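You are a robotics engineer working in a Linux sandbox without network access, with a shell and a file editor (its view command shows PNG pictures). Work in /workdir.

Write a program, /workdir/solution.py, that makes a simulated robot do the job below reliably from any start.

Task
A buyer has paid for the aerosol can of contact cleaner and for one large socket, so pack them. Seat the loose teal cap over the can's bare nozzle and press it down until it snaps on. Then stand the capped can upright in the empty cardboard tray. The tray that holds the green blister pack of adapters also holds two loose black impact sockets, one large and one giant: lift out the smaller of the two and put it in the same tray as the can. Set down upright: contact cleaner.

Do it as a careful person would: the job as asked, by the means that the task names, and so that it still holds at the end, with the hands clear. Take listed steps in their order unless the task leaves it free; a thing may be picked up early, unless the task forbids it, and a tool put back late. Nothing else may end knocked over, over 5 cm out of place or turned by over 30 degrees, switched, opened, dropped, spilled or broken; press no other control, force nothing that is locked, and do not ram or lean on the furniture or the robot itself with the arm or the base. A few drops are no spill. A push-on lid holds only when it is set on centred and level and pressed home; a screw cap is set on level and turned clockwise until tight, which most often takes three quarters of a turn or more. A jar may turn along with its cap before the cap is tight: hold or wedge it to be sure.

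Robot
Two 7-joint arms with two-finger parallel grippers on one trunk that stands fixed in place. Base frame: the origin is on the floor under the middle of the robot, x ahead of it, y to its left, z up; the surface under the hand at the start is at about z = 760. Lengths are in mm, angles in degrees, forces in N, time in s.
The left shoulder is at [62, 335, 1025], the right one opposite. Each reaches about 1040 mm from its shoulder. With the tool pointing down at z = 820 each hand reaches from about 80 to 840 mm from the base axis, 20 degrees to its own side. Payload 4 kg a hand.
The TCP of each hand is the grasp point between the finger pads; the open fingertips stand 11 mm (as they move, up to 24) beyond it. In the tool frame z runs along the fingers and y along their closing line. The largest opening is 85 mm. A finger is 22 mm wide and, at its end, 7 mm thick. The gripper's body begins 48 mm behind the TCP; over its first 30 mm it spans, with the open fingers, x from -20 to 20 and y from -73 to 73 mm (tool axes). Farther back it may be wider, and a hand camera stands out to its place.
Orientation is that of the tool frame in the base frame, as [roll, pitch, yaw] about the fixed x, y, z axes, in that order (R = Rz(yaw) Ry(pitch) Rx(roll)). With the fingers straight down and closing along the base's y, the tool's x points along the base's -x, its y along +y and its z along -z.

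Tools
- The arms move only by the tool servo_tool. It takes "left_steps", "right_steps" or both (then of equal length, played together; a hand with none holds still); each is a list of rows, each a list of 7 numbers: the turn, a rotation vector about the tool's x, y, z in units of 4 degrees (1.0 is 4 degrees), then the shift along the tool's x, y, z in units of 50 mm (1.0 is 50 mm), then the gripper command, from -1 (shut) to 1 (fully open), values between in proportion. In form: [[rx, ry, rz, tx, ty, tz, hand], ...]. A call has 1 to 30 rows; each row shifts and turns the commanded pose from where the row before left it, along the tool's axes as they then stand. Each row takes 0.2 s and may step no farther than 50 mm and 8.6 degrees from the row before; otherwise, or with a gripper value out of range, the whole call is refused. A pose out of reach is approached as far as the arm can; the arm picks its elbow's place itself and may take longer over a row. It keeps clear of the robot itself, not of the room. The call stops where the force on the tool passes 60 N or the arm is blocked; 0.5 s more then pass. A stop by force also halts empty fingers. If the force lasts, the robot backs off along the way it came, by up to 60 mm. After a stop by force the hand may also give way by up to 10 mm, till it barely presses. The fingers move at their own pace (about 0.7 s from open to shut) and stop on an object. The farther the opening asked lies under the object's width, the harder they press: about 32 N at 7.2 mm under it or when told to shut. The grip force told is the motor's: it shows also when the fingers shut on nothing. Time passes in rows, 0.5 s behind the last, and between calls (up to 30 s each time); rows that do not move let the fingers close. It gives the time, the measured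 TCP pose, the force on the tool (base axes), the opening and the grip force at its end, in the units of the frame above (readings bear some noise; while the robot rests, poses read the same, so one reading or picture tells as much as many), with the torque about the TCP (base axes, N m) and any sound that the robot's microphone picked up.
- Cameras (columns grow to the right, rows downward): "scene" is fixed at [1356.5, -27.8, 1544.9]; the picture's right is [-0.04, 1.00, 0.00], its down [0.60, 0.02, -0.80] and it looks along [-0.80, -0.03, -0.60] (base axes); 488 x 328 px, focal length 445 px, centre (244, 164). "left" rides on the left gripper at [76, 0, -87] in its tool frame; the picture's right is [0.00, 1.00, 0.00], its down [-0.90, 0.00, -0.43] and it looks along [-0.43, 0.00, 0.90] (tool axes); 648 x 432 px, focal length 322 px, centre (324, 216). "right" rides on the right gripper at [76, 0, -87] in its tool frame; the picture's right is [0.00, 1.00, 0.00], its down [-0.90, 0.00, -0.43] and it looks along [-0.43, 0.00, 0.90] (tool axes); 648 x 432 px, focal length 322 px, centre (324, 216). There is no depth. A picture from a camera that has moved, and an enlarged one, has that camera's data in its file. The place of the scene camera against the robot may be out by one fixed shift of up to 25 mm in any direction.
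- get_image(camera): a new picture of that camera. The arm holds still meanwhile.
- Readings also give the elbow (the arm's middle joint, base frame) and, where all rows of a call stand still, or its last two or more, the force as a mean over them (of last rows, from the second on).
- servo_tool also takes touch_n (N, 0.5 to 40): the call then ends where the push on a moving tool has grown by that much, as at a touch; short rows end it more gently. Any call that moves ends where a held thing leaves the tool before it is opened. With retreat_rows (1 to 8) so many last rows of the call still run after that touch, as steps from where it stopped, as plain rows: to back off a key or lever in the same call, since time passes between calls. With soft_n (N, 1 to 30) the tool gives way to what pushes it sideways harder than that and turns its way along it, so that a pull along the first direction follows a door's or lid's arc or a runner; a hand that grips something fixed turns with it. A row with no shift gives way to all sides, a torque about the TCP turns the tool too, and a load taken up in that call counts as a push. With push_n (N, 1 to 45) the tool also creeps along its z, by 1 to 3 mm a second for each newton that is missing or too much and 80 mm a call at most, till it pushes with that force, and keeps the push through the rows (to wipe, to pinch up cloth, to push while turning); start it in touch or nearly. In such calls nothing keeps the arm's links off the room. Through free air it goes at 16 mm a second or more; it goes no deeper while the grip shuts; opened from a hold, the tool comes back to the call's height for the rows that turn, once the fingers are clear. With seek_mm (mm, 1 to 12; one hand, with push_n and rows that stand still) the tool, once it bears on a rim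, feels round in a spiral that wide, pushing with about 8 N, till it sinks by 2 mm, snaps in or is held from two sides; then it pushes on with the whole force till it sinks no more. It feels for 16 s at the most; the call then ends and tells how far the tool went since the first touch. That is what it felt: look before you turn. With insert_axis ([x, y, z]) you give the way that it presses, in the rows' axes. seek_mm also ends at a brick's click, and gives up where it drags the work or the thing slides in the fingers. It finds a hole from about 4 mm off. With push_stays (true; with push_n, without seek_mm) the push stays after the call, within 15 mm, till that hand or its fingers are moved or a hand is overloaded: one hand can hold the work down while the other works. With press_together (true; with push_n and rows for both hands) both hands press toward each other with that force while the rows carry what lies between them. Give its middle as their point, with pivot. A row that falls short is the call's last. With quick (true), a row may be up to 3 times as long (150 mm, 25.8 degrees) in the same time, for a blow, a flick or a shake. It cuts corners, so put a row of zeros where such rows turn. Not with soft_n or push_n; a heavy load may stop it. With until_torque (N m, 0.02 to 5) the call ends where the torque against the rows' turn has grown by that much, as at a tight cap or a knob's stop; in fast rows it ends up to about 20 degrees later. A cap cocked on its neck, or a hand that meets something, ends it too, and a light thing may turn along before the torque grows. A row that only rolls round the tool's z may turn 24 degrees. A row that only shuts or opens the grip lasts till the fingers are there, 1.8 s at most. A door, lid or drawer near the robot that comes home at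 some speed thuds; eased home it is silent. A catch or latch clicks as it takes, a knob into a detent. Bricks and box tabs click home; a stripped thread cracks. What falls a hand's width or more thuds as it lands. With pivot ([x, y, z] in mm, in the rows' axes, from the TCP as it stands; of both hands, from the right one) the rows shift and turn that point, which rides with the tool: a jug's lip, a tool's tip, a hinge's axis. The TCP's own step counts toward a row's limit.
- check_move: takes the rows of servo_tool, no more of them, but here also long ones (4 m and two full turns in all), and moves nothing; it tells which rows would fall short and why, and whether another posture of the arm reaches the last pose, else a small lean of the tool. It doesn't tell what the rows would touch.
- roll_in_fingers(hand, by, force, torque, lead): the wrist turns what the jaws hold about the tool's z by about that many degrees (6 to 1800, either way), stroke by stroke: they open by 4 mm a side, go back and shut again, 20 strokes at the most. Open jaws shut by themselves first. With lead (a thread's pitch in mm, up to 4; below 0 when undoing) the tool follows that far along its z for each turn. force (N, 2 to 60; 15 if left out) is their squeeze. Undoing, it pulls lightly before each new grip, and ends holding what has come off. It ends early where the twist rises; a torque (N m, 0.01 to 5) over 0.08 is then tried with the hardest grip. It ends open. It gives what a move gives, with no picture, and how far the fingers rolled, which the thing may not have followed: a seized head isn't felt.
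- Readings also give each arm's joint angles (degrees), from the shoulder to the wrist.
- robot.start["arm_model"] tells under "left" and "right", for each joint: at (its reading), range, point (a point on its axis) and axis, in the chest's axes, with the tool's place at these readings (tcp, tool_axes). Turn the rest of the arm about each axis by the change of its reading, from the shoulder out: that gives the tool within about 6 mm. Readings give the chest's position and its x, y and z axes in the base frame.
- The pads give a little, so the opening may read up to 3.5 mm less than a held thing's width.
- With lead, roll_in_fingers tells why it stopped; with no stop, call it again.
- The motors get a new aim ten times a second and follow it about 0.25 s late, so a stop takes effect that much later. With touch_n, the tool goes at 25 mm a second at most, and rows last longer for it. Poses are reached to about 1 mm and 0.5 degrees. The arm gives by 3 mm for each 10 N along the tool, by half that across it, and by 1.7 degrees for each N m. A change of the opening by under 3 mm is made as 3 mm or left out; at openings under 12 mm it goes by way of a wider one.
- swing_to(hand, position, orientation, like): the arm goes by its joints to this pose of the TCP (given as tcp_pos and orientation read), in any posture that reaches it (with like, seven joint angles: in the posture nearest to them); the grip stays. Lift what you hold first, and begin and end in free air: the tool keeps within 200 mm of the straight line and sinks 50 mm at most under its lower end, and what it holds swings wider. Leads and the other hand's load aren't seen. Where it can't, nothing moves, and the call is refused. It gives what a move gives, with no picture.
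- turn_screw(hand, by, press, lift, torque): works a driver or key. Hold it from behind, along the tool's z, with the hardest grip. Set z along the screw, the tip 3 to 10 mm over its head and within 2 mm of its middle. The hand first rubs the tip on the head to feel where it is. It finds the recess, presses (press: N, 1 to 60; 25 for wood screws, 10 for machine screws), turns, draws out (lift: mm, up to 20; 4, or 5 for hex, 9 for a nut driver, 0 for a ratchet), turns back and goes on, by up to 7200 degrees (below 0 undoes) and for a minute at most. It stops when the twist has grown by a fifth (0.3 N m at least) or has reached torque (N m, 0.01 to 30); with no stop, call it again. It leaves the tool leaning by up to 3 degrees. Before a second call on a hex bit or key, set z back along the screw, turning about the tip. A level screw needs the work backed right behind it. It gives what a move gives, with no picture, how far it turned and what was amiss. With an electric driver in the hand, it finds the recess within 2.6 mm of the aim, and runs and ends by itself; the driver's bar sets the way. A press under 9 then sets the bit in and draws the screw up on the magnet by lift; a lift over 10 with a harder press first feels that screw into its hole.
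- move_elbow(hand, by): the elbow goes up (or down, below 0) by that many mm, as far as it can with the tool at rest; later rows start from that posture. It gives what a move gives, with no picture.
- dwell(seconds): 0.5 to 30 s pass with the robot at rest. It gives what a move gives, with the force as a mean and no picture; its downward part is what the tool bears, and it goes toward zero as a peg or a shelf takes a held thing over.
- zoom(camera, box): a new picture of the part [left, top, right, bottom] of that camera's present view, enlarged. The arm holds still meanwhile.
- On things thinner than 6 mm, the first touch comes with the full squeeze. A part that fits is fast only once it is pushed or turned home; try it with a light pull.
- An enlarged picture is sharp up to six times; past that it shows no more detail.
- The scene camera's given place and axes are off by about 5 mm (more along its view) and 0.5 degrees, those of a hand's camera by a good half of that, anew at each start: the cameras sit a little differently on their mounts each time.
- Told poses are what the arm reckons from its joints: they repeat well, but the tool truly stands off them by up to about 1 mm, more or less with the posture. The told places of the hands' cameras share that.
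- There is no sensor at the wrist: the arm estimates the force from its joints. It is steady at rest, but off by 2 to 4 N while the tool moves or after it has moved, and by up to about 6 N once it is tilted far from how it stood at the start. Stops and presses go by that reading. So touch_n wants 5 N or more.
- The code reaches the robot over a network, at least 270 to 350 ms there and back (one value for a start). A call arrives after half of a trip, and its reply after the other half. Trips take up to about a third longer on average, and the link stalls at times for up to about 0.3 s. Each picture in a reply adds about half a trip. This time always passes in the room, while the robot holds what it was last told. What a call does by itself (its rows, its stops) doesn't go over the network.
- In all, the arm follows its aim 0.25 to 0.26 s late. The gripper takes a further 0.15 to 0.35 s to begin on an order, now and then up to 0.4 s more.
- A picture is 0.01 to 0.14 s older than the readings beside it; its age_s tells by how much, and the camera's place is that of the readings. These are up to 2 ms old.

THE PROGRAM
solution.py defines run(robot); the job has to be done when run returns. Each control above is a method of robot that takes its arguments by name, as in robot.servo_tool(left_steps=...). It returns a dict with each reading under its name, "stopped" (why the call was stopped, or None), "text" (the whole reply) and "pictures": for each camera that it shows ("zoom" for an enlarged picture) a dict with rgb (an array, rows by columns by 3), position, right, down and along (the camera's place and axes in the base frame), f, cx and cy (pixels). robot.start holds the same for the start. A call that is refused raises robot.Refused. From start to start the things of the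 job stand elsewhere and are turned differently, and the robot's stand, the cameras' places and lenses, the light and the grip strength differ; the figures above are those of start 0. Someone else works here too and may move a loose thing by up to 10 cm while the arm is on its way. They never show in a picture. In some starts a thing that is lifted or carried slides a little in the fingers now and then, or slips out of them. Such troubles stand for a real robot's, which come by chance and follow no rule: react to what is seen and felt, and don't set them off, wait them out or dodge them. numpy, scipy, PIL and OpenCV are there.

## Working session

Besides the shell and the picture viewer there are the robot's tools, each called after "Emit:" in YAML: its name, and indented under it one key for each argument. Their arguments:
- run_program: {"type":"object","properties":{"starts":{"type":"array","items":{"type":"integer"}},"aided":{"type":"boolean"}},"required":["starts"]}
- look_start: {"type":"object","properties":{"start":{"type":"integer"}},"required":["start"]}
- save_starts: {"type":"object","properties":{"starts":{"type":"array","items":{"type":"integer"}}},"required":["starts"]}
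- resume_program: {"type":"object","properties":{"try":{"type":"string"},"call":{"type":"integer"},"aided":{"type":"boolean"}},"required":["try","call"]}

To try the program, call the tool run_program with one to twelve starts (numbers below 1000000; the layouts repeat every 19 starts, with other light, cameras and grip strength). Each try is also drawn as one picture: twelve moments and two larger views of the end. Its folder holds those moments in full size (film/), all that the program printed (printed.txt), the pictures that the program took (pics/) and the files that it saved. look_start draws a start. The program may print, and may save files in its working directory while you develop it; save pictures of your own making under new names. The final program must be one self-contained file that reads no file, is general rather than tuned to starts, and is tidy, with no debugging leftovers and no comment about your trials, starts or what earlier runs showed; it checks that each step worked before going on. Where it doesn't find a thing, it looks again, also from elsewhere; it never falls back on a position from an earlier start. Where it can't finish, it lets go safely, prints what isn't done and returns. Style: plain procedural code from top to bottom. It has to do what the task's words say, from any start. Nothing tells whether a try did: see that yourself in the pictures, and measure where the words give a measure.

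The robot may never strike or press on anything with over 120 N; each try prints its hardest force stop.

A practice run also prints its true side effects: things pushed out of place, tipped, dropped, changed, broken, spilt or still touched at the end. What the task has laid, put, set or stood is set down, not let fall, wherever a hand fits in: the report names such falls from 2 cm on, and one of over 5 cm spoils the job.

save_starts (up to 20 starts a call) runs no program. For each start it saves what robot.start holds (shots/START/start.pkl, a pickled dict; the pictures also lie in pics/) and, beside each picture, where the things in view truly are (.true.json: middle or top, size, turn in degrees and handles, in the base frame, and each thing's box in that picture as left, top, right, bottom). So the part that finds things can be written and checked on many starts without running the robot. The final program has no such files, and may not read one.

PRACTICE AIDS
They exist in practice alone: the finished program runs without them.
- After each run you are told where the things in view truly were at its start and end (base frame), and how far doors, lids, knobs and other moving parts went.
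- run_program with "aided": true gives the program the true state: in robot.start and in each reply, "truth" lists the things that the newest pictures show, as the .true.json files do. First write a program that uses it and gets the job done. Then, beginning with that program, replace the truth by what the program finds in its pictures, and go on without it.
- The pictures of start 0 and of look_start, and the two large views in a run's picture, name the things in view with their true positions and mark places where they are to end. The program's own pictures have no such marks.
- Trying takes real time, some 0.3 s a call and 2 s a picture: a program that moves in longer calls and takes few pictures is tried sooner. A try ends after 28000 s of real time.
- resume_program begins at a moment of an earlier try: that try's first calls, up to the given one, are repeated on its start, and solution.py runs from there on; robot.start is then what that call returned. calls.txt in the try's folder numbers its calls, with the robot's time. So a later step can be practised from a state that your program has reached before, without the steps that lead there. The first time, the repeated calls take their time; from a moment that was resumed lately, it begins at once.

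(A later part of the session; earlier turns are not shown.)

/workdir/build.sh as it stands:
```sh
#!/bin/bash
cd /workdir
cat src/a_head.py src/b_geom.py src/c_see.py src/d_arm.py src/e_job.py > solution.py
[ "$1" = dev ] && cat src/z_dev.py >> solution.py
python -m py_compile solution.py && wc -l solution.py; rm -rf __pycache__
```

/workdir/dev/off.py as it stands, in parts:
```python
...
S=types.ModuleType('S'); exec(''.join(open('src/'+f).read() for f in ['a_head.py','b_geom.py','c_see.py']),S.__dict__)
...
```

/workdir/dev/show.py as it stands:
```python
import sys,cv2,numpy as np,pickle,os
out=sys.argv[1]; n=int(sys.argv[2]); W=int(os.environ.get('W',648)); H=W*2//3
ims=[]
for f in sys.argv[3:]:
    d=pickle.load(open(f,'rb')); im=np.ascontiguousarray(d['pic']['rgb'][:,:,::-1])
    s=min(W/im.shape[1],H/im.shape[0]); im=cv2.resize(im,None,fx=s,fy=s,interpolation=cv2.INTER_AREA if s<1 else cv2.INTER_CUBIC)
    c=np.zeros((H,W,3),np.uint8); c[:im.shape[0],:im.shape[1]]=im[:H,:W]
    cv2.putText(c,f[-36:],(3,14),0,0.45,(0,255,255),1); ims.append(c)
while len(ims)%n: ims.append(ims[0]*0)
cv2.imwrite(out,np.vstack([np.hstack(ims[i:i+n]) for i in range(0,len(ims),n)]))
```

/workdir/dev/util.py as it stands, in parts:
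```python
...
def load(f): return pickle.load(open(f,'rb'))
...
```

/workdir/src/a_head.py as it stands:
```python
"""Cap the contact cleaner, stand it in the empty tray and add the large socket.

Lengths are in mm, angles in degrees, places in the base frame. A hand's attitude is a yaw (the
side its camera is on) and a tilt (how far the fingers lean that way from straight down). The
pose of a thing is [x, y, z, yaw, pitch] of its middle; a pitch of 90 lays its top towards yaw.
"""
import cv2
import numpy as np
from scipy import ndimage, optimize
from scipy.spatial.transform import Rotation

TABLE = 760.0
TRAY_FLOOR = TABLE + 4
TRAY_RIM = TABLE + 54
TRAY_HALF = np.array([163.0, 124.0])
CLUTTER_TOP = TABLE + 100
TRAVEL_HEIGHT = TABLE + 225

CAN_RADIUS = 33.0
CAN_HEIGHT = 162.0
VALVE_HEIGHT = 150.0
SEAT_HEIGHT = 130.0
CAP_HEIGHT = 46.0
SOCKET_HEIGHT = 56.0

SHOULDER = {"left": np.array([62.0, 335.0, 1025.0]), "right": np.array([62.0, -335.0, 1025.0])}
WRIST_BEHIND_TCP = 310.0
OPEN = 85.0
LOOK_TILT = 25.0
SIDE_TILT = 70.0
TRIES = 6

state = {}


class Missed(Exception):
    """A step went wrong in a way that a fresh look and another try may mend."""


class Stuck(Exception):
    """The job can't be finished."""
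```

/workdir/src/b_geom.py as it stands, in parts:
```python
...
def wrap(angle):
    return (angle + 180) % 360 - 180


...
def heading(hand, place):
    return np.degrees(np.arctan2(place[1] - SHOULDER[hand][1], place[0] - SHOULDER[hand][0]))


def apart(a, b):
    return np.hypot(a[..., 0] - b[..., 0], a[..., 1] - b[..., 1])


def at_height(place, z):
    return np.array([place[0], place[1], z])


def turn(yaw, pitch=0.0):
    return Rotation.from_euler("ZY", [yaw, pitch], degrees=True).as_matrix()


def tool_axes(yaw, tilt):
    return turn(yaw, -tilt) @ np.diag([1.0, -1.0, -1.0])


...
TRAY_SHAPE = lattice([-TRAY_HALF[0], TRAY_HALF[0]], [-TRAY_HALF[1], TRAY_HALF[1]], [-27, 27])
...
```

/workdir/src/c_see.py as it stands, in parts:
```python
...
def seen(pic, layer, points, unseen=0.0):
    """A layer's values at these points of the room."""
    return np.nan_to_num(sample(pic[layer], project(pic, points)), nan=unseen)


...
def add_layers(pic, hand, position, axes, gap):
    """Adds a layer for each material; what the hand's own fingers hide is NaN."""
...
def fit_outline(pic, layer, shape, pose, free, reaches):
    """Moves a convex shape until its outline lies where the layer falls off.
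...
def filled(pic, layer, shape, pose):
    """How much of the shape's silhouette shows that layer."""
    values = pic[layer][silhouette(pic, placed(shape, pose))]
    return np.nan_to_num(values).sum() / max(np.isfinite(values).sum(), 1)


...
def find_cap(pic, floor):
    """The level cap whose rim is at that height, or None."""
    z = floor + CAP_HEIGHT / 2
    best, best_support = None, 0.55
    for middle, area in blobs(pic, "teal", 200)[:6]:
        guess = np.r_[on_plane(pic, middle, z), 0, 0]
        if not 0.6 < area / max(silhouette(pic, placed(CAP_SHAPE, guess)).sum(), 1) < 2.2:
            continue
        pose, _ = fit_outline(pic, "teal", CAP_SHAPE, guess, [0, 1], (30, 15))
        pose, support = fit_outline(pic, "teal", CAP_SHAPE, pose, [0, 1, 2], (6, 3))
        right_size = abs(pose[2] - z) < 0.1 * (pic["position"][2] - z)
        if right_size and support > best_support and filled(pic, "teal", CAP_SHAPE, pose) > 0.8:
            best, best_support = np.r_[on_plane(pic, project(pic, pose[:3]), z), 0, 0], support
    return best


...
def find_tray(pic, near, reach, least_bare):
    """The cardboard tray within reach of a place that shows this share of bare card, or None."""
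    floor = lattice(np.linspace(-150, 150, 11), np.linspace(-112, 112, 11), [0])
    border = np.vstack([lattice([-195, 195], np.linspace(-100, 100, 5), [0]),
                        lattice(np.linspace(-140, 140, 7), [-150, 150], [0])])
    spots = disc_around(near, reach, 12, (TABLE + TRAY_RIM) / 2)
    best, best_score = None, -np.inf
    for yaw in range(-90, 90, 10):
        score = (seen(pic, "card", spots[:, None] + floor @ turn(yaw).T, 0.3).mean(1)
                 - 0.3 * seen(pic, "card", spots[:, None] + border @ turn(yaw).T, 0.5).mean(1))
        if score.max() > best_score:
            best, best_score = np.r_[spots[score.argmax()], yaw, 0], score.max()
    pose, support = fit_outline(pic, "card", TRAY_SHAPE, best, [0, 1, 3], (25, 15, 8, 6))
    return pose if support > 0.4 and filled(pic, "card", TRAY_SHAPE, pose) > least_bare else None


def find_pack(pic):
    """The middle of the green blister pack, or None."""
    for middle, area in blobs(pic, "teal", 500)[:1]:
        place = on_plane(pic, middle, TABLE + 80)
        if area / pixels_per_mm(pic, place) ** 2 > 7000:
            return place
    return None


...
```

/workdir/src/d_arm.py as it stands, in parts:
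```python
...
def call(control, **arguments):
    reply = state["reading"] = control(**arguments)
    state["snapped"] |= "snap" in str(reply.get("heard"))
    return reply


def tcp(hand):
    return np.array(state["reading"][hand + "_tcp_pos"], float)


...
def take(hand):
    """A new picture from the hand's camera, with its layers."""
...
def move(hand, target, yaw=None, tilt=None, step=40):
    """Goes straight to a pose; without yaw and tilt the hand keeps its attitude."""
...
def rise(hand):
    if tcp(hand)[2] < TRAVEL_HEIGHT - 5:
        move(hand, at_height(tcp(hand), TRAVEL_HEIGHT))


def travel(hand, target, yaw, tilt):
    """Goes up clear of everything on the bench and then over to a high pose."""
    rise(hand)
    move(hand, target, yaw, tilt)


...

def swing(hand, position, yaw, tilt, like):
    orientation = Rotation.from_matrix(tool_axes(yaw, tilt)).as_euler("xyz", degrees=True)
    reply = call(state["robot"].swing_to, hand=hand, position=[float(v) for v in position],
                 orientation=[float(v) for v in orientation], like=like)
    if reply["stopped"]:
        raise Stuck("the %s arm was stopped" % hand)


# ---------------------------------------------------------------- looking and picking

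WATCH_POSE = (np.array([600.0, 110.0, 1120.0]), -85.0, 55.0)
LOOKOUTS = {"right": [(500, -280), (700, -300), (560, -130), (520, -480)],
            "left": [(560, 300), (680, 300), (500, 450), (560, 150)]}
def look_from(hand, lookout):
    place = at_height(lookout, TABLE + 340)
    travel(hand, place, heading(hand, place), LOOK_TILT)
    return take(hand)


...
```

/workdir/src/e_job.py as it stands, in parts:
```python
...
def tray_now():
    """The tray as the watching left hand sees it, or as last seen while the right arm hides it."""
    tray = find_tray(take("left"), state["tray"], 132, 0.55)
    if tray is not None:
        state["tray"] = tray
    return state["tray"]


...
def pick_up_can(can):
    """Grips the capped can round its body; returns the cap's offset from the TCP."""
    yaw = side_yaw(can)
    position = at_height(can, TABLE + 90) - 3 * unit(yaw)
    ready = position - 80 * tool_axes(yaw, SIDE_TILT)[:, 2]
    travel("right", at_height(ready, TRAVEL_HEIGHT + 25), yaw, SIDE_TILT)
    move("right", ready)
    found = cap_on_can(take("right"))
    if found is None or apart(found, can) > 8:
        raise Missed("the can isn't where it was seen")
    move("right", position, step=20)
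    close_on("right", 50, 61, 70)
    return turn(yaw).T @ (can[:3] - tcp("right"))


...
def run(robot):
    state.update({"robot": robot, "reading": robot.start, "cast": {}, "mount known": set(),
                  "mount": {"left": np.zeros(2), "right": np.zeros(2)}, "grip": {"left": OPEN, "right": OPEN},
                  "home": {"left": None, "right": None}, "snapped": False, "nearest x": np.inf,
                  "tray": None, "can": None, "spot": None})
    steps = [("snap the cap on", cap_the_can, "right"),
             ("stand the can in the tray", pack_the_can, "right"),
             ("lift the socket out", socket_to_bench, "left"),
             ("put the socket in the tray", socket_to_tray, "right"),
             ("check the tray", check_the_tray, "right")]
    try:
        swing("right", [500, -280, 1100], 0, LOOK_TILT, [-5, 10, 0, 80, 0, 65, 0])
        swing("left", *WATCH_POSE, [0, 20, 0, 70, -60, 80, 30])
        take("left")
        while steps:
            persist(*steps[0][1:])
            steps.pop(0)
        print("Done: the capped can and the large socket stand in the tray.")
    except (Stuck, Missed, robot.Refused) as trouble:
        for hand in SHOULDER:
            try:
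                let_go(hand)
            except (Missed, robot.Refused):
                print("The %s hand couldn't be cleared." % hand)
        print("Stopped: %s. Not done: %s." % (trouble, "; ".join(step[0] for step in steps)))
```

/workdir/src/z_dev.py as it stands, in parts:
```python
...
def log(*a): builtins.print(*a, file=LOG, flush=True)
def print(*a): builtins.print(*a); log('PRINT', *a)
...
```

```bash
cd /workdir && c() { grep -v "MOVED tray \[[^]]*\] -> \[[^]]*764" $1 | sed -e 's/\.0\b//g' -e 's/, / /g' -e 's/J \[[^]]*\]//' -e 's/  */ /g' | cut -c1-130; }; for r in 007_start9 008_start13; do echo == $r; ls runs/$r/*.txt | tr '\n' ' '; echo; c runs/$r/log.txt | grep -n -A16 "grip right 50" | head -22; done; for r in 006_start5 006_start8; do echo == $r; c runs/$r/log.txt | grep -A9 "grip right 58" | head -12; done
```

```text
== 007_start9
runs/007_start9/calls.txt runs/007_start9/log.txt runs/007_start9/printed.txt 
2:grip right 50 t 67.5 [526.4 -155 906.7] F [-0.7 0.3 0.8] gap 65.1 29 el 1416 
3-go right [ 527. -155. 912.] t 68.5 [527.3 -155.5 910.7] F [0.1 0.9 -2.5] gap 65.1 28.7 el 1417 
4- can [528 -155 845] 0 [ 1. 0. -66.]
5-go right [ 527. -155. 918.] t 69.5 [527.6 -154.8 919.6] F [-1.4 0.3 -2.4] gap 65.1 28.3 el 1418 
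6- can [528 -155 854] 0 [ 0. -0. -66.]
7-go right [ 527. -155. 924.] t 70.6 [526.2 -155.2 923.3] F [-1.2 0.3 -2] gap 65.1 28.7 el 1420 
8- can [527 -155 857] 0 [ 1. 0. -66.]
9-go right [ 527. -155. 930.] t 71.7 [527.3 -155.1 930.6] F [-0.5 -0.2 -4.3] gap 65.1 29.1 el 1421 
10- can [528 -155 865] 0 [ 1. 0. -66.]
11-go right [ 527. -155. 936.] t 72.7 [526.7 -154.5 935.5] F [-0.6 0.3 -3] gap 65.1 29 el 1422 
12- can [527 -155 869] 0 [ 0. -0. -66.]
13-go right [ 527. -155. 942.] t 73.8 [527.9 -155.1 943] F [0.5 0.2 -0.5] gap 64.8 5 el 1425 
14- can [528 -154 841] 1 [ 0. 1. -102.]
15-go right [ 527. -155. 950.] t 74.8 [526.2 -155.2 949.2] F [-1.4 0.9 -3.7] gap 64.8 28.5 el 1425 
16- can [526 -155 847] 0 [ -0. 0. -102.]
17-go right [ 527. -155. 960.] t 75.9 [527.4 -155 960.3] F [-0.2 0.5 -3.5] gap 64.8 28.4 el 1427 
18- can [528 -154 858] 0 [ 1. 1. -102.]
== 008_start13
runs/008_start13/calls.txt runs/008_start13/log.txt runs/008_start13/printed.txt 
59:grip right 50 t 93.3 [413.1 -90.6 851.7] F [-2.1 2.5 -0.2] gap 65.5 25.5 el 1059 
60- contact cleaner can [413 -86 841] 0 [ -0. 5. -11.]
61- lid [413 -86 912] 0 [-0. 5. 60.]
62-go right [413. -87. 922.] t 95.3 [412.9 -86.6 920.8] F [-2.8 2.7 -3.6] gap 66 25.8 el 1134 
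63- MOVED can [413. -86. 841.] -> [413. -83. 848.] tilt 1 yaw -72
64- MOVED lid [413. -86. 912.] -> [414. -83. 919.] tilt 1 yaw -7
65- contact cleaner can [413 -83 848] 1 [ 0. 4. -73.]
66- lid [413 -83 919] 1 [ 0. 4. -2.]
67-go right [ 780. -260. 922.] t 99.7 [781.3 -259.6 923.2] F [-3.5 2.8 -4.6] gap 66 25.6 el 1057 
68- MOVED can [413. -83. 848.] -> [ 784. -257. 850.] tilt 1 yaw -131
69- MOVED lid [414. -83. 919.] -> [ 784. -258. 921.] tilt 1 yaw -66
70- contact cleaner can [784 -257 850] 1 [ 3. 3. -73.]
71- lid [784 -258 921] 1 [ 3. 2. -2.]
72-go right [1000. -329. 865.] t 103 [1000.2 -327.1 890.6] F [-9.6 3.4 17.8] gap 65.5 26 el 1092 
73-go right [1000. -329. 835.] t 104.7 [1000.6 -327.8 885.1] F [-3.2 3.6 -3.1] gap 65.5 25.5 el 1094 stopped in row 4 (right hand): t
74- contact cleaner can [995 -329 841] 0 [ -6. -1. -44.]
75- lid [995 -329 912] 0 [-6. -1. 27.]
== 006_start5
== 006_start8
```

```bash
cd /workdir && ls dev shots | tr '\n' ' '; python -c "
import pickle
d=pickle.load(open('shots/0/start.pkl','rb'))
m=d['arm_model']['right']
print(m if not isinstance(m,dict) else '\n'.join('%s %s'%(k,v) for k,v in m.items()))
"
```

```text
dev: aided.py base.py col.py feat.py kin.py lg.sh lib.py m_left.png m_right.png m_scene.png mont.py obs.py off.py prof.py show.py slips.py t.png t1.py t2.png t2.py tab.py tile.py util.py  shots: 0 1 10 11 12 13 14 15 16 17 18 2 3 4 5 6 7 8 9 at [120.7, -39.8, 76.95, 93.78, 38.84, 95.34, 136.77]
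range [[-175.0, 175.0], [-126.0, 126.0], [-175.0, 175.0], [2.0, 145.0], [-175.0, 175.0], [-117.0, 117.0], [-175.0, 175.0]]
point [[60.0, -330.0, -128.4], [64.6, -327.3, 0.0], [138.9, -439.8, 161.6], [204.0, -552.2, 327.2], [351.6, -406.8, 350.7], [428.3, -334.5, 360.6], [428.4, -334.5, 193.1]]
axis [[0.0, 0.0, 1.0], [-0.8598, -0.5106, 0.0], [-0.3268, 0.5504, -0.7682], [-0.5763, 0.5282, 0.6236], [-0.7259, -0.6814, -0.0935], [-0.6844, 0.7291, -0.001], [-0.001, 0.0004, 1.0]]
slides [False, False, False, False, False, False, False]
tcp [428.5, -334.5, 51.1]
tool_axes [[-1.0, 0.0007, -0.001], [0.0007, 1.0, -0.0004], [0.001, -0.0004, -1.0]]
```

```bash
cd /workdir && cat dev/kin.py; cat dev/slips.py | head -20
```

```text
import pickle,numpy as np
from scipy.spatial.transform import Rotation as Rot
s=pickle.load(open('shots/0/start.pkl','rb'))
for h in ['left','right']:
    m=s['arm_model'][h]; P=np.array(m['point'])+[0,0,1024.9]
    print(h,P[1],np.linalg.norm(P[3]-P[1]),np.linalg.norm(P[5]-P[3]),np.linalg.norm(P[5]-(np.array(m['tcp'])+[0,0,1024.9])))
for i in range(19):
    s=pickle.load(open(f'shots/{i}/start.pkl','rb'))
    print(i,s['left_joint angles'],s['right_joint angles'])
import json
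for i in [2,4,11]:
  for c in ['scene','left']:
    for x in json.load(open(f'shots/{i}/pics/000_{c}.true.json'))['things']:
        if x['name'] in('giant impact socket','extension bar'): print(i,x)
import sys,glob,pickle,numpy as np
for d in sys.argv[1:]:
    out=[]
    for f in sorted(glob.glob(d+'/s*.pkl')):
        s=pickle.load(open(f,'rb')); tag=f.split('/')[-1][4:-4]
        n={'cap_held':'lid','can_off':'lid','can_over':'lid','can_held':'lid','can_tray':'lid','sock_held':'sock','sock_relay':'sock','sock2_held':'sock','sock_tray':'sock'}.get(tag)
        if n:
            o=s['T'][n]['c']-s['r'][s['cam']+'_tcp_pos']
            out.append('%s %d,%d,%d/%d'%(tag,*np.round(o),s['T'][n]['tilt']))
    print(d[-7:],' | '.join(out))
```

```bash
cd /workdir && cat dev/off.py; cat > dev/t3.py <<'E'
from off import *
import glob
for run in ['009_start1','009_start4']:
  for f in sorted(glob.glob('runs/%s/p0[0-4]*_left.pkl'%run))[:20]:
    pic,d=getp(f)
    t=d['T']['tray']['c']; true=np.array([t[0],t[1],787,0,0.])
    if d['r']['left_tcp_pos'][1]>115 or d['r']['left_tcp_pos'][1]<105: continue
    out=[]
    for sh in [(0,0),(20,0),(0,20),(-40,0),(0,-40),(0,45),(70,70),(-70,-70)]:
        p,s=S.fit_outline(pic,'card',S.TRAY_SHAPE,true+[*sh,0,0,0],[0,1,3],(8,6))
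        out.append('%.2f(%d)'%(s,S.apart(p,true)))
    print(f[-18:-9],' '.join(out),'fill %.2f'%S.filled(pic,'card',S.TRAY_SHAPE,true))
E
cat >> dev/off.py <<'E'
def getp(f):
    d=pickle.load(open(f,'rb')); h=d['cam']; r=d['r']
    S.state['cast']={h:d['cast']}
    ax=S.Rotation.from_euler('xyz',r[h+'_orientation'],degrees=True).as_matrix()
    return S.add_layers(dict(d['pic']),h,np.array(r[h+'_tcp_pos']),ax,r[h+'_finger_gap']),d
E
PYTHONPATH=dev python dev/t3.py; python dev/show.py /tmp/a.png 2 runs/009_start1/p024_left.pkl runs/009_start1/p033_left.pkl runs/009_start4/p027_left.pkl runs/009_start4/p039_left.pkl
```

```text
import sys,time; sys.path.insert(0,'dev')
from util import load,glob,np,cv2,Rot
import types
S=types.ModuleType('S'); exec(''.join(open('src/'+f).read() for f in ['a_head.py','b_geom.py','c_see.py']),S.__dict__)
def get(f):
    d=load(f); h=d['cam']; r=d['r']
    pic=S.add_layers(dict(d['pic']),h,np.array(r[h+'_tcp_pos']),Rot.from_euler('xyz',r[h+'_orientation'],degrees=True).as_matrix(),r[h+'_finger_gap'])
    pic['T']=d['T']; pic['r']=r; pic['f_']=f
    return pic
def tag(d,t,k=0):
    fs=sorted(glob.glob(d+'/s*_'+t+'.pkl')); return get(fs[k]) if fs else None
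def prime(d):
    S.state['cast']={}
    tag(d,'surveyR') or tag(d,'survey'); tag(d,'watch') or tag(d,'sock_put')
def R(a,n=1): return None if a is None else np.round(np.asarray(a,float),n).tolist()
def draw(pic,items,layer=None):
    im=np.ascontiguousarray(pic['rgb'][...,::-1]) if layer is None else cv2.cvtColor((np.nan_to_num(pic[layer],nan=.5)*255).clip(0,255).astype(np.uint8),cv2.COLOR_GRAY2BGR)
    im=im.copy()
    for sh,pose in items:
        if pose is None: continue
        h=cv2.convexHull((S.project(pic,S.placed(sh,pose))*16).round().astype(np.int32)); cv2.polylines(im,[h],True,(0,0,255),1,cv2.LINE_AA,4)
    return im
def mont(ims,n,out='dev/t.png',s=1):
    ims=list(ims)
    while len(ims)%n: ims.append(ims[0]*0)
    cv2.imwrite(out,cv2.resize(np.vstack([np.hstack(ims[i:i+n]) for i in range(0,len(ims),n)]),None,fx=s,fy=s,interpolation=cv2.INTER_AREA))Traceback (most recent call last):
  File "/workdir/dev/t3.py", line 1, in <module>
    from off import *
  File "/workdir/dev/off.py", line 2, in <module>
    from util import load,glob,np,cv2,Rot
  File "/workdir/dev/util.py", line 1, in <module>
    import pickle,glob,numpy as np,cv2
ModuleNotFoundError: No module named 'cv2'
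```

View /tmp/a.png

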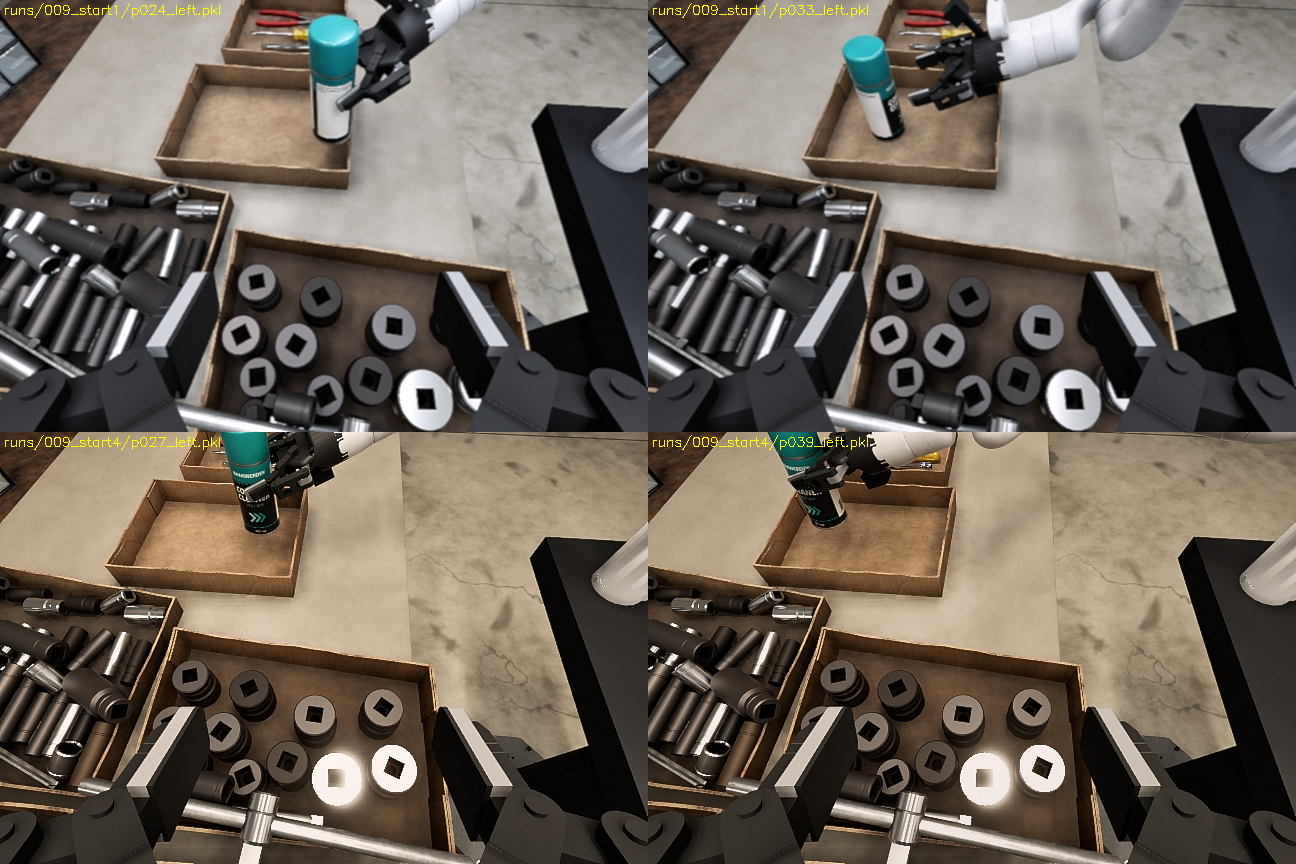

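```bash
cd /workdir && python dev/t3.py
```

```text
Traceback (most recent call last):
  File "/workdir/dev/t3.py", line 5, in <module>
    pic,d=getp(f)
          ~~~~^^^
  File "/workdir/dev/off.py", line 28, in getp
    d=pickle.load(open(f,'rb')); h=d['cam']; r=d['r']
      ^^^^^^
NameError: name 'pickle' is not defined. Did you forget to import 'pickle'?
```

```bash
cd /workdir && sed -i '1s/import sys,time/import sys,time,pickle/' dev/off.py && python dev/t3.py
```

```text
art1/p001 0.81(4) 0.35(16) 0.81(4) 0.34(31) 0.42(57) 0.42(46) 0.00(98) 0.13(81) fill 0.98
art1/p007 0.81(4) 0.37(14) 0.81(4) 0.35(28) 0.42(58) 0.42(47) 0.00(98) 0.15(84) fill 0.98
art1/p010 0.81(4) 0.37(13) 0.81(4) 0.35(28) 0.42(57) 0.42(46) 0.00(98) 0.15(82) fill 0.98
art1/p012 0.81(4) 0.37(14) 0.81(4) 0.35(28) 0.42(57) 0.42(47) 0.00(98) 0.15(81) fill 0.98
art1/p015 0.81(4) 0.37(14) 0.81(4) 0.34(31) 0.42(57) 0.42(47) 0.00(98) 0.15(82) fill 0.98
art1/p018 0.81(4) 0.36(14) 0.81(4) 0.34(31) 0.42(58) 0.42(47) 0.00(98) 0.15(83) fill 0.98
art1/p020 0.81(4) 0.36(13) 0.81(4) 0.35(30) 0.42(58) 0.42(46) 0.00(98) 0.15(84) fill 0.98
art1/p022 0.64(4) 0.46(23) 0.63(5) 0.33(28) 0.27(58) 0.29(47) 0.00(98) 0.15(83) fill 0.93
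art1/p024 0.66(4) 0.35(11) 0.66(5) 0.33(29) 0.27(56) 0.31(47) 0.09(97) 0.00(98) fill 0.85
art1/p026 0.74(4) 0.36(11) 0.75(4) 0.33(30) 0.33(53) 0.42(47) 0.00(98) 0.00(98) fill 0.86
art1/p028 0.83(4) 0.38(14) 0.82(4) 0.37(31) 0.35(36) 0.42(46) 0.00(98) 0.00(98) fill 0.89
art1/p030 0.78(4) 0.33(14) 0.42(21) 0.33(25) 0.35(34) 0.44(46) 0.00(98) 0.00(98) fill 0.86
art1/p033 0.74(4) 0.33(10) 0.38(21) 0.33(25) 0.33(55) 0.43(46) 0.00(98) 0.00(98) fill 0.74
art4/p001 0.81(5) 0.80(5) 0.81(6) 0.33(32) 0.45(49) 0.41(45) 0.00(98) 0.12(98) fill 0.99
art4/p004 0.81(5) 0.80(5) 0.81(6) 0.34(29) 0.46(49) 0.40(46) 0.00(98) 0.15(86) fill 0.99
art4/p008 0.82(5) 0.68(6) 0.82(6) 0.35(34) 0.45(49) 0.42(46) 0.00(98) 0.13(110) fill 0.99
art4/p011 0.81(5) 0.81(5) 0.82(6) 0.35(25) 0.43(49) 0.40(46) 0.00(98) 0.20(104) fill 0.98
art4/p013 0.80(5) 0.81(5) 0.82(6) 0.33(32) 0.45(48) 0.39(46) 0.00(98) 0.17(104) fill 0.99
art4/p016 0.81(5) 0.81(5) 0.82(6) 0.35(25) 0.43(49) 0.40(47) 0.00(98) 0.13(82) fill 0.99
art4/p019 0.81(5) 0.66(5) 0.82(6) 0.35(26) 0.45(49) 0.40(46) 0.00(98) 0.15(77) fill 0.99
art4/p021 0.72(5) 0.54(6) 0.72(6) 0.33(32) 0.36(48) 0.35(45) 0.00(98) 0.14(105) fill 0.97
art4/p023 0.66(5) 0.66(5) 0.68(6) 0.34(34) 0.28(48) 0.29(46) 0.11(93) 0.10(69) fill 0.87
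art4/p025 0.78(5) 0.62(6) 0.78(6) 0.35(34) 0.36(46) 0.40(48) 0.00(99) 0.00(98) fill 0.85
art4/p027 0.81(5) 0.42(18) 0.81(6) 0.35(25) 0.34(44) 0.44(46) 0.00(98) 0.00(98) fill 0.87
art4/p029 0.82(5) 0.47(6) 0.82(6) 0.36(31) 0.33(27) 0.41(46) 0.00(98) 0.00(98) fill 0.90
art4/p031 0.74(4) 0.72(5) 0.73(6) 0.32(31) 0.36(47) 0.41(46) 0.12(91) 0.00(98) fill 0.87
art4/p033 0.82(5) 0.82(5) 0.84(6) 0.35(29) 0.38(48) 0.39(46) 0.14(97) 0.00(98) fill 0.91
art4/p035 0.73(5) 0.73(5) 0.74(6) 0.31(25) 0.36(48) 0.39(46) 0.12(95) 0.00(98) fill 0.88
art4/p037 0.82(5) 0.66(5) 0.82(6) 0.34(30) 0.39(49) 0.40(46) 0.12(101) 0.00(98) fill 0.91
art4/p039 0.73(5) 0.73(4) 0.74(6) 0.33(23) 0.36(49) 0.39(45) 0.14(92) 0.00(98) fill 0.88
art4/p041 0.80(5) 0.47(6) 0.82(6) 0.35(29) 0.38(48) 0.40(46) 0.12(100) 0.00(98) fill 0.91
art4/p043 0.74(5) 0.51(5) 0.74(6) 0.33(26) 0.36(49) 0.41(45) 0.00(98) 0.00(98) fill 0.88
art4/p045 0.80(5) 0.52(6) 0.81(6) 0.33(25) 0.38(48) 0.41(45) 0.10(98) 0.00(98) fill 0.90
```

```bash
cd /workdir && python - <<'E'
import re
p='src/c_see.py'; s=open(p).read()
a=s.index("    best, best_score = None, -np.inf\n    for yaw in range(-90, 90, 10):"); b=s.index("def find_pack")
s=s[:a]+'''    best, best_support = None, 0.5
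    for yaw in range(-90, 90, 15):
        score = (seen(pic, "card", spots[:, None] + floor @ turn(yaw).T, 0.3).mean(1)
                 - 0.3 * seen(pic, "card", spots[:, None] + border @ turn(yaw).T, 0.5).mean(1))
        guess = np.r_[spots[score.argmax()], yaw, 0]
        pose, support = fit_outline(pic, "card", TRAY_SHAPE, guess, [0, 1, 3], (45, 25, 15, 8, 6))
        if support > best_support and filled(pic, "card", TRAY_SHAPE, pose) > least_bare:
            best, best_support = pose, support
    return best


'''+s[b:]
open(p,'w').write(s)
p='src/e_job.py'; s=open(p).read()
s=s.replace('''    tray = find_tray(take("left"), state["tray"], 132, 0.55)
    if tray is not None:
        state["tray"] = tray
''','''    pic = take("left")
    tray, support = fit_outline(pic, "card", TRAY_SHAPE, state["tray"], [0, 1, 3], (8, 6))
    if support < 0.55:
        tray = find_tray(pic, state["tray"], 132, 0.55)
    if tray is not None:
        state["tray"] = tray
''')
s=s.replace('''    travel("right", at_height(ready, TRAVEL_HEIGHT + 25), yaw, SIDE_TILT)
''','''    swing("right", at_height(ready, TABLE + 300), yaw, SIDE_TILT)
''')
s=s.replace('''        swing("right", [500, -280, 1100], 0, LOOK_TILT, [-5, 10, 0, 80, 0, 65, 0])
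        swing("left", *WATCH_POSE, [0, 20, 0, 70, -60, 80, 30])
''','''        swing("right", at_height(LOOKOUTS["right"][0], LOOKOUT_HEIGHT), 0, LOOK_TILT)
        swing("left", *WATCH_POSE)
''')
open(p,'w').write(s)
p='src/d_arm.py'; s=open(p).read()
s=s.replace('''def travel(hand, target, yaw, tilt):
    """Goes up clear of everything on the bench and then over to a high pose."""
    rise(hand)
    move(hand, target, yaw, tilt)
''','''def swing(hand, position, yaw, tilt):
    """Goes high up and then by the joints to a high pose, with the elbow over the arm."""
    if tcp(hand)[2] < TABLE + 290:
        move(hand, at_height(tcp(hand), TABLE + 300))
    wrist = position - WRIST_BEHIND_TCP * tool_axes(yaw, tilt)[:, 2]
    aside = wrap(yaw - heading(hand, wrist))
    bend = [aside, -70, 0] if tilt == SIDE_TILT else [0, 60, -aside]
    orientation = Rotation.from_matrix(tool_axes(yaw, tilt)).as_euler("xyz", degrees=True)
    reply = call(state["robot"].swing_to, hand=hand, position=[float(v) for v in position],
                 orientation=[float(v) for v in orientation],
                 like=[float(v) for v in (-heading(hand, wrist), 20, 0, 100, *bend)])
    if reply["stopped"]:
        raise Stuck("the %s arm was stopped" % hand)


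def travel(hand, target, yaw, tilt):
    """Goes up clear of everything on the bench and then over to a high pose."""
    if state["reading"][hand + "_joint angles"][5] < 0:
        swing(hand, at_height(target, max(target[2], LOOKOUT_HEIGHT)), heading(hand, target), LOOK_TILT)
    rise(hand)
    move(hand, target, yaw, tilt)
''')
a=s.index("def swing(hand, position, yaw, tilt, like)"); b=s.index("# ---------------------------------------------------------------- looking and picking")
s=s[:a]+s[b:]
s=s.replace("at_height(lookout, TABLE + 340)","at_height(lookout, LOOKOUT_HEIGHT)")
open(p,'w').write(s)
p='src/a_head.py'; s=open(p).read()
s=s.replace("TRAVEL_HEIGHT = TABLE + 225\n","TRAVEL_HEIGHT = TABLE + 225\nLOOKOUT_HEIGHT = TABLE + 340\n")
open(p,'w').write(s)
E
cat > dev/t3.py <<'E'
from off import *
import glob
rng=np.random.default_rng(0)
for run in ['009_start1','009_start4']:
  for f in sorted(glob.glob('runs/%s/p0[0-4]*_left.pkl'%run))[5:20]:
    pic,d=getp(f)
    t=d['T']['tray']['c']; true=np.array([t[0],t[1],787,0,0.])
    if d['r']['left_tcp_pos'][1]>115 or d['r']['left_tcp_pos'][1]<105: continue
    t0=time.time();p=S.find_tray(pic,true+[*rng.uniform(-70,70,2),0,0,0],132,.55)
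    print(f[-18:-9],None if p is None else R(p-true,0),'%.1f'%(time.time()-t0),end=' | ')
E
python dev/t3.py; python - <<'E'
import pickle,numpy as np
from scipy.spatial.transform import Rotation as Rot
import sys; sys.path.insert(0,'/workdir/dev'); import os; os.chdir('/workdir')
from off import S
m=pickle.load(open('shots/0/start.pkl','rb'))['arm_model']['right']
def fk(q):
    T=np.eye(4)
    for k in range(7):
        R=Rot.from_rotvec(np.radians(q[k]-m['at'][k])*np.array(m['axis'][k])).as_matrix(); p=np.array(m['point'][k])
        A=np.eye(4);A[:3,:3]=R;A[:3,3]=p-R@p;T=T@A
    ax=T[:3,:3]@np.array(m['tool_axes']).T
    return np.round(T[:3,:3]@m['tcp']+T[:3,3]+[0,0,1025]), np.round(np.degrees(np.arctan2(ax[0,1],-ax[1,1]))), np.round(ax[:,2],2), np.round(ax[:,0],2)
print()
for q in [[0,20,0,100,0,60,0],[0,20,0,100,0,60,40],[0,20,0,130,0,-50,0],[0,20,0,130,60,-70,0],[0,20,0,130,-60,-70,0]]: print(q,fk(q))
E
```

```text
art1/p018 [-4.0, 2.0, 0.0, 0.0, 0.0] 0.6 | art1/p020 [-4.0, 2.0, 0.0, 0.0, 0.0] 0.5 | art1/p022 [-5.0, 2.0, 0.0, 0.0, 0.0] 0.4 | art1/p024 [-5.0, 2.0, 0.0, -0.0, 0.0] 0.3 | art1/p026 [-4.0, 2.0, 0.0, 0.0, 0.0] 0.3 | art1/p028 [-4.0, 2.0, 0.0, 0.0, 0.0] 0.3 | art1/p030 [-4.0, 2.0, 0.0, -0.0, 0.0] 0.3 | art1/p033 [-4.0, 1.0, 0.0, 0.0, 0.0] 0.3 | art4/p016 [-0.0, 6.0, 0.0, 0.0, 0.0] 0.3 | art4/p019 [-1.0, 6.0, 0.0, -0.0, 0.0] 0.3 | art4/p021 [0.0, 7.0, 0.0, 0.0, 0.0] 0.4 | art4/p023 [-1.0, 7.0, 0.0, -0.0, 0.0] 0.4 | art4/p025 [-1.0, 7.0, 0.0, -0.0, 0.0] 0.3 | art4/p027 [-1.0, 7.0, 0.0, -0.0, 0.0] 0.4 | art4/p029 [-1.0, 6.0, 0.0, -0.0, 0.0] 0.3 | art4/p031 [-1.0, 6.0, 0.0, -0.0, 0.0] 0.3 | art4/p033 [-0.0, 6.0, 0.0, 0.0, 0.0] 0.3 | art4/p035 [-1.0, 6.0, 0.0, -0.0, 0.0] 0.4 | art4/p037 [-0.0, 6.0, 0.0, 0.0, 0.0] 0.5 | art4/p039 [-1.0, 6.0, 0.0, -0.0, 0.0]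 0.3 | art4/p041 [-0.0, 6.0, 0.0, 0.0, 0.0] 0.3 | art4/p043 [-1.0, 7.0, 0.0, -0.0, 0.0] 0.3 | art4/p045 [-0.0, 6.0, 0.0, 0.0, 0.0] 0.3 | 
[0, 20, 0, 100, 0, 60, 0] (array([ 476., -329.,  954.]), np.float64(0.0), array([ 0., -0., -1.]), array([1., 0., 0.]))
[0, 20, 0, 100, 0, 60, 40] (array([ 476., -329.,  954.]), np.float64(40.0), array([ 0., -0., -1.]), array([ 0.77,  0.64, -0.  ]))
[0, 20, 0, 130, 0, -50, 0] (array([ 666., -329., 1094.]), np.float64(0.0), array([ 0.98,  0.  , -0.17]), array([0.17, 0.  , 0.98]))
[0, 20, 0, 130, 60, -70, 0] (array([ 540.,  -77., 1129.]), np.float64(56.0), array([ 0.58,  0.81, -0.06]), array([-0.32,  0.3 ,  0.9 ]))
[0, 20, 0, 130, -60, -70, 0] (array([ 540., -581., 1129.]), np.float64(-56.0), array([ 0.58, -0.81, -0.06]), array([-0.32, -0.3 ,  0.9 ]))
```

```bash
cd /workdir && python - <<'E'
p='src/d_arm.py'; s=open(p).read()
s=s.replace('''    aside = wrap(yaw - heading(hand, wrist))
    bend = [aside, -70, 0] if tilt == SIDE_TILT else [0, 60, -aside]
''','''    ahead, aside = (1 if hand == "right" else -1) * np.array([heading(hand, wrist), wrap(yaw - heading(hand, wrist))])
    bend = [aside, -70, 0] if tilt == SIDE_TILT else [0, 60, aside]
''').replace("(-heading(hand, wrist), 20, 0, 100, *bend)","(ahead, 20, 0, 100, *bend)")
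open(p,'w').write(s)
E
./build.sh dev
cat > dev/ev.sh <<'E'
#!/bin/bash
# events of runs: prints, stops and sounds
for d in "$@"; do echo "== $d"; grep -n "PRINT\|left the tool\|thud\|blocked\|Traceback\|passed\|^mount" $d/log.txt | sed -e 's/\.0\b//g' -e 's/, / /g' -e 's/J \[[^]]*\]//' -e 's/; the commanded pose is now the//' -e 's/  */ /g' | cut -c1-170; done
E
chmod +x dev/ev.sh
```

```text
989 solution.py
```

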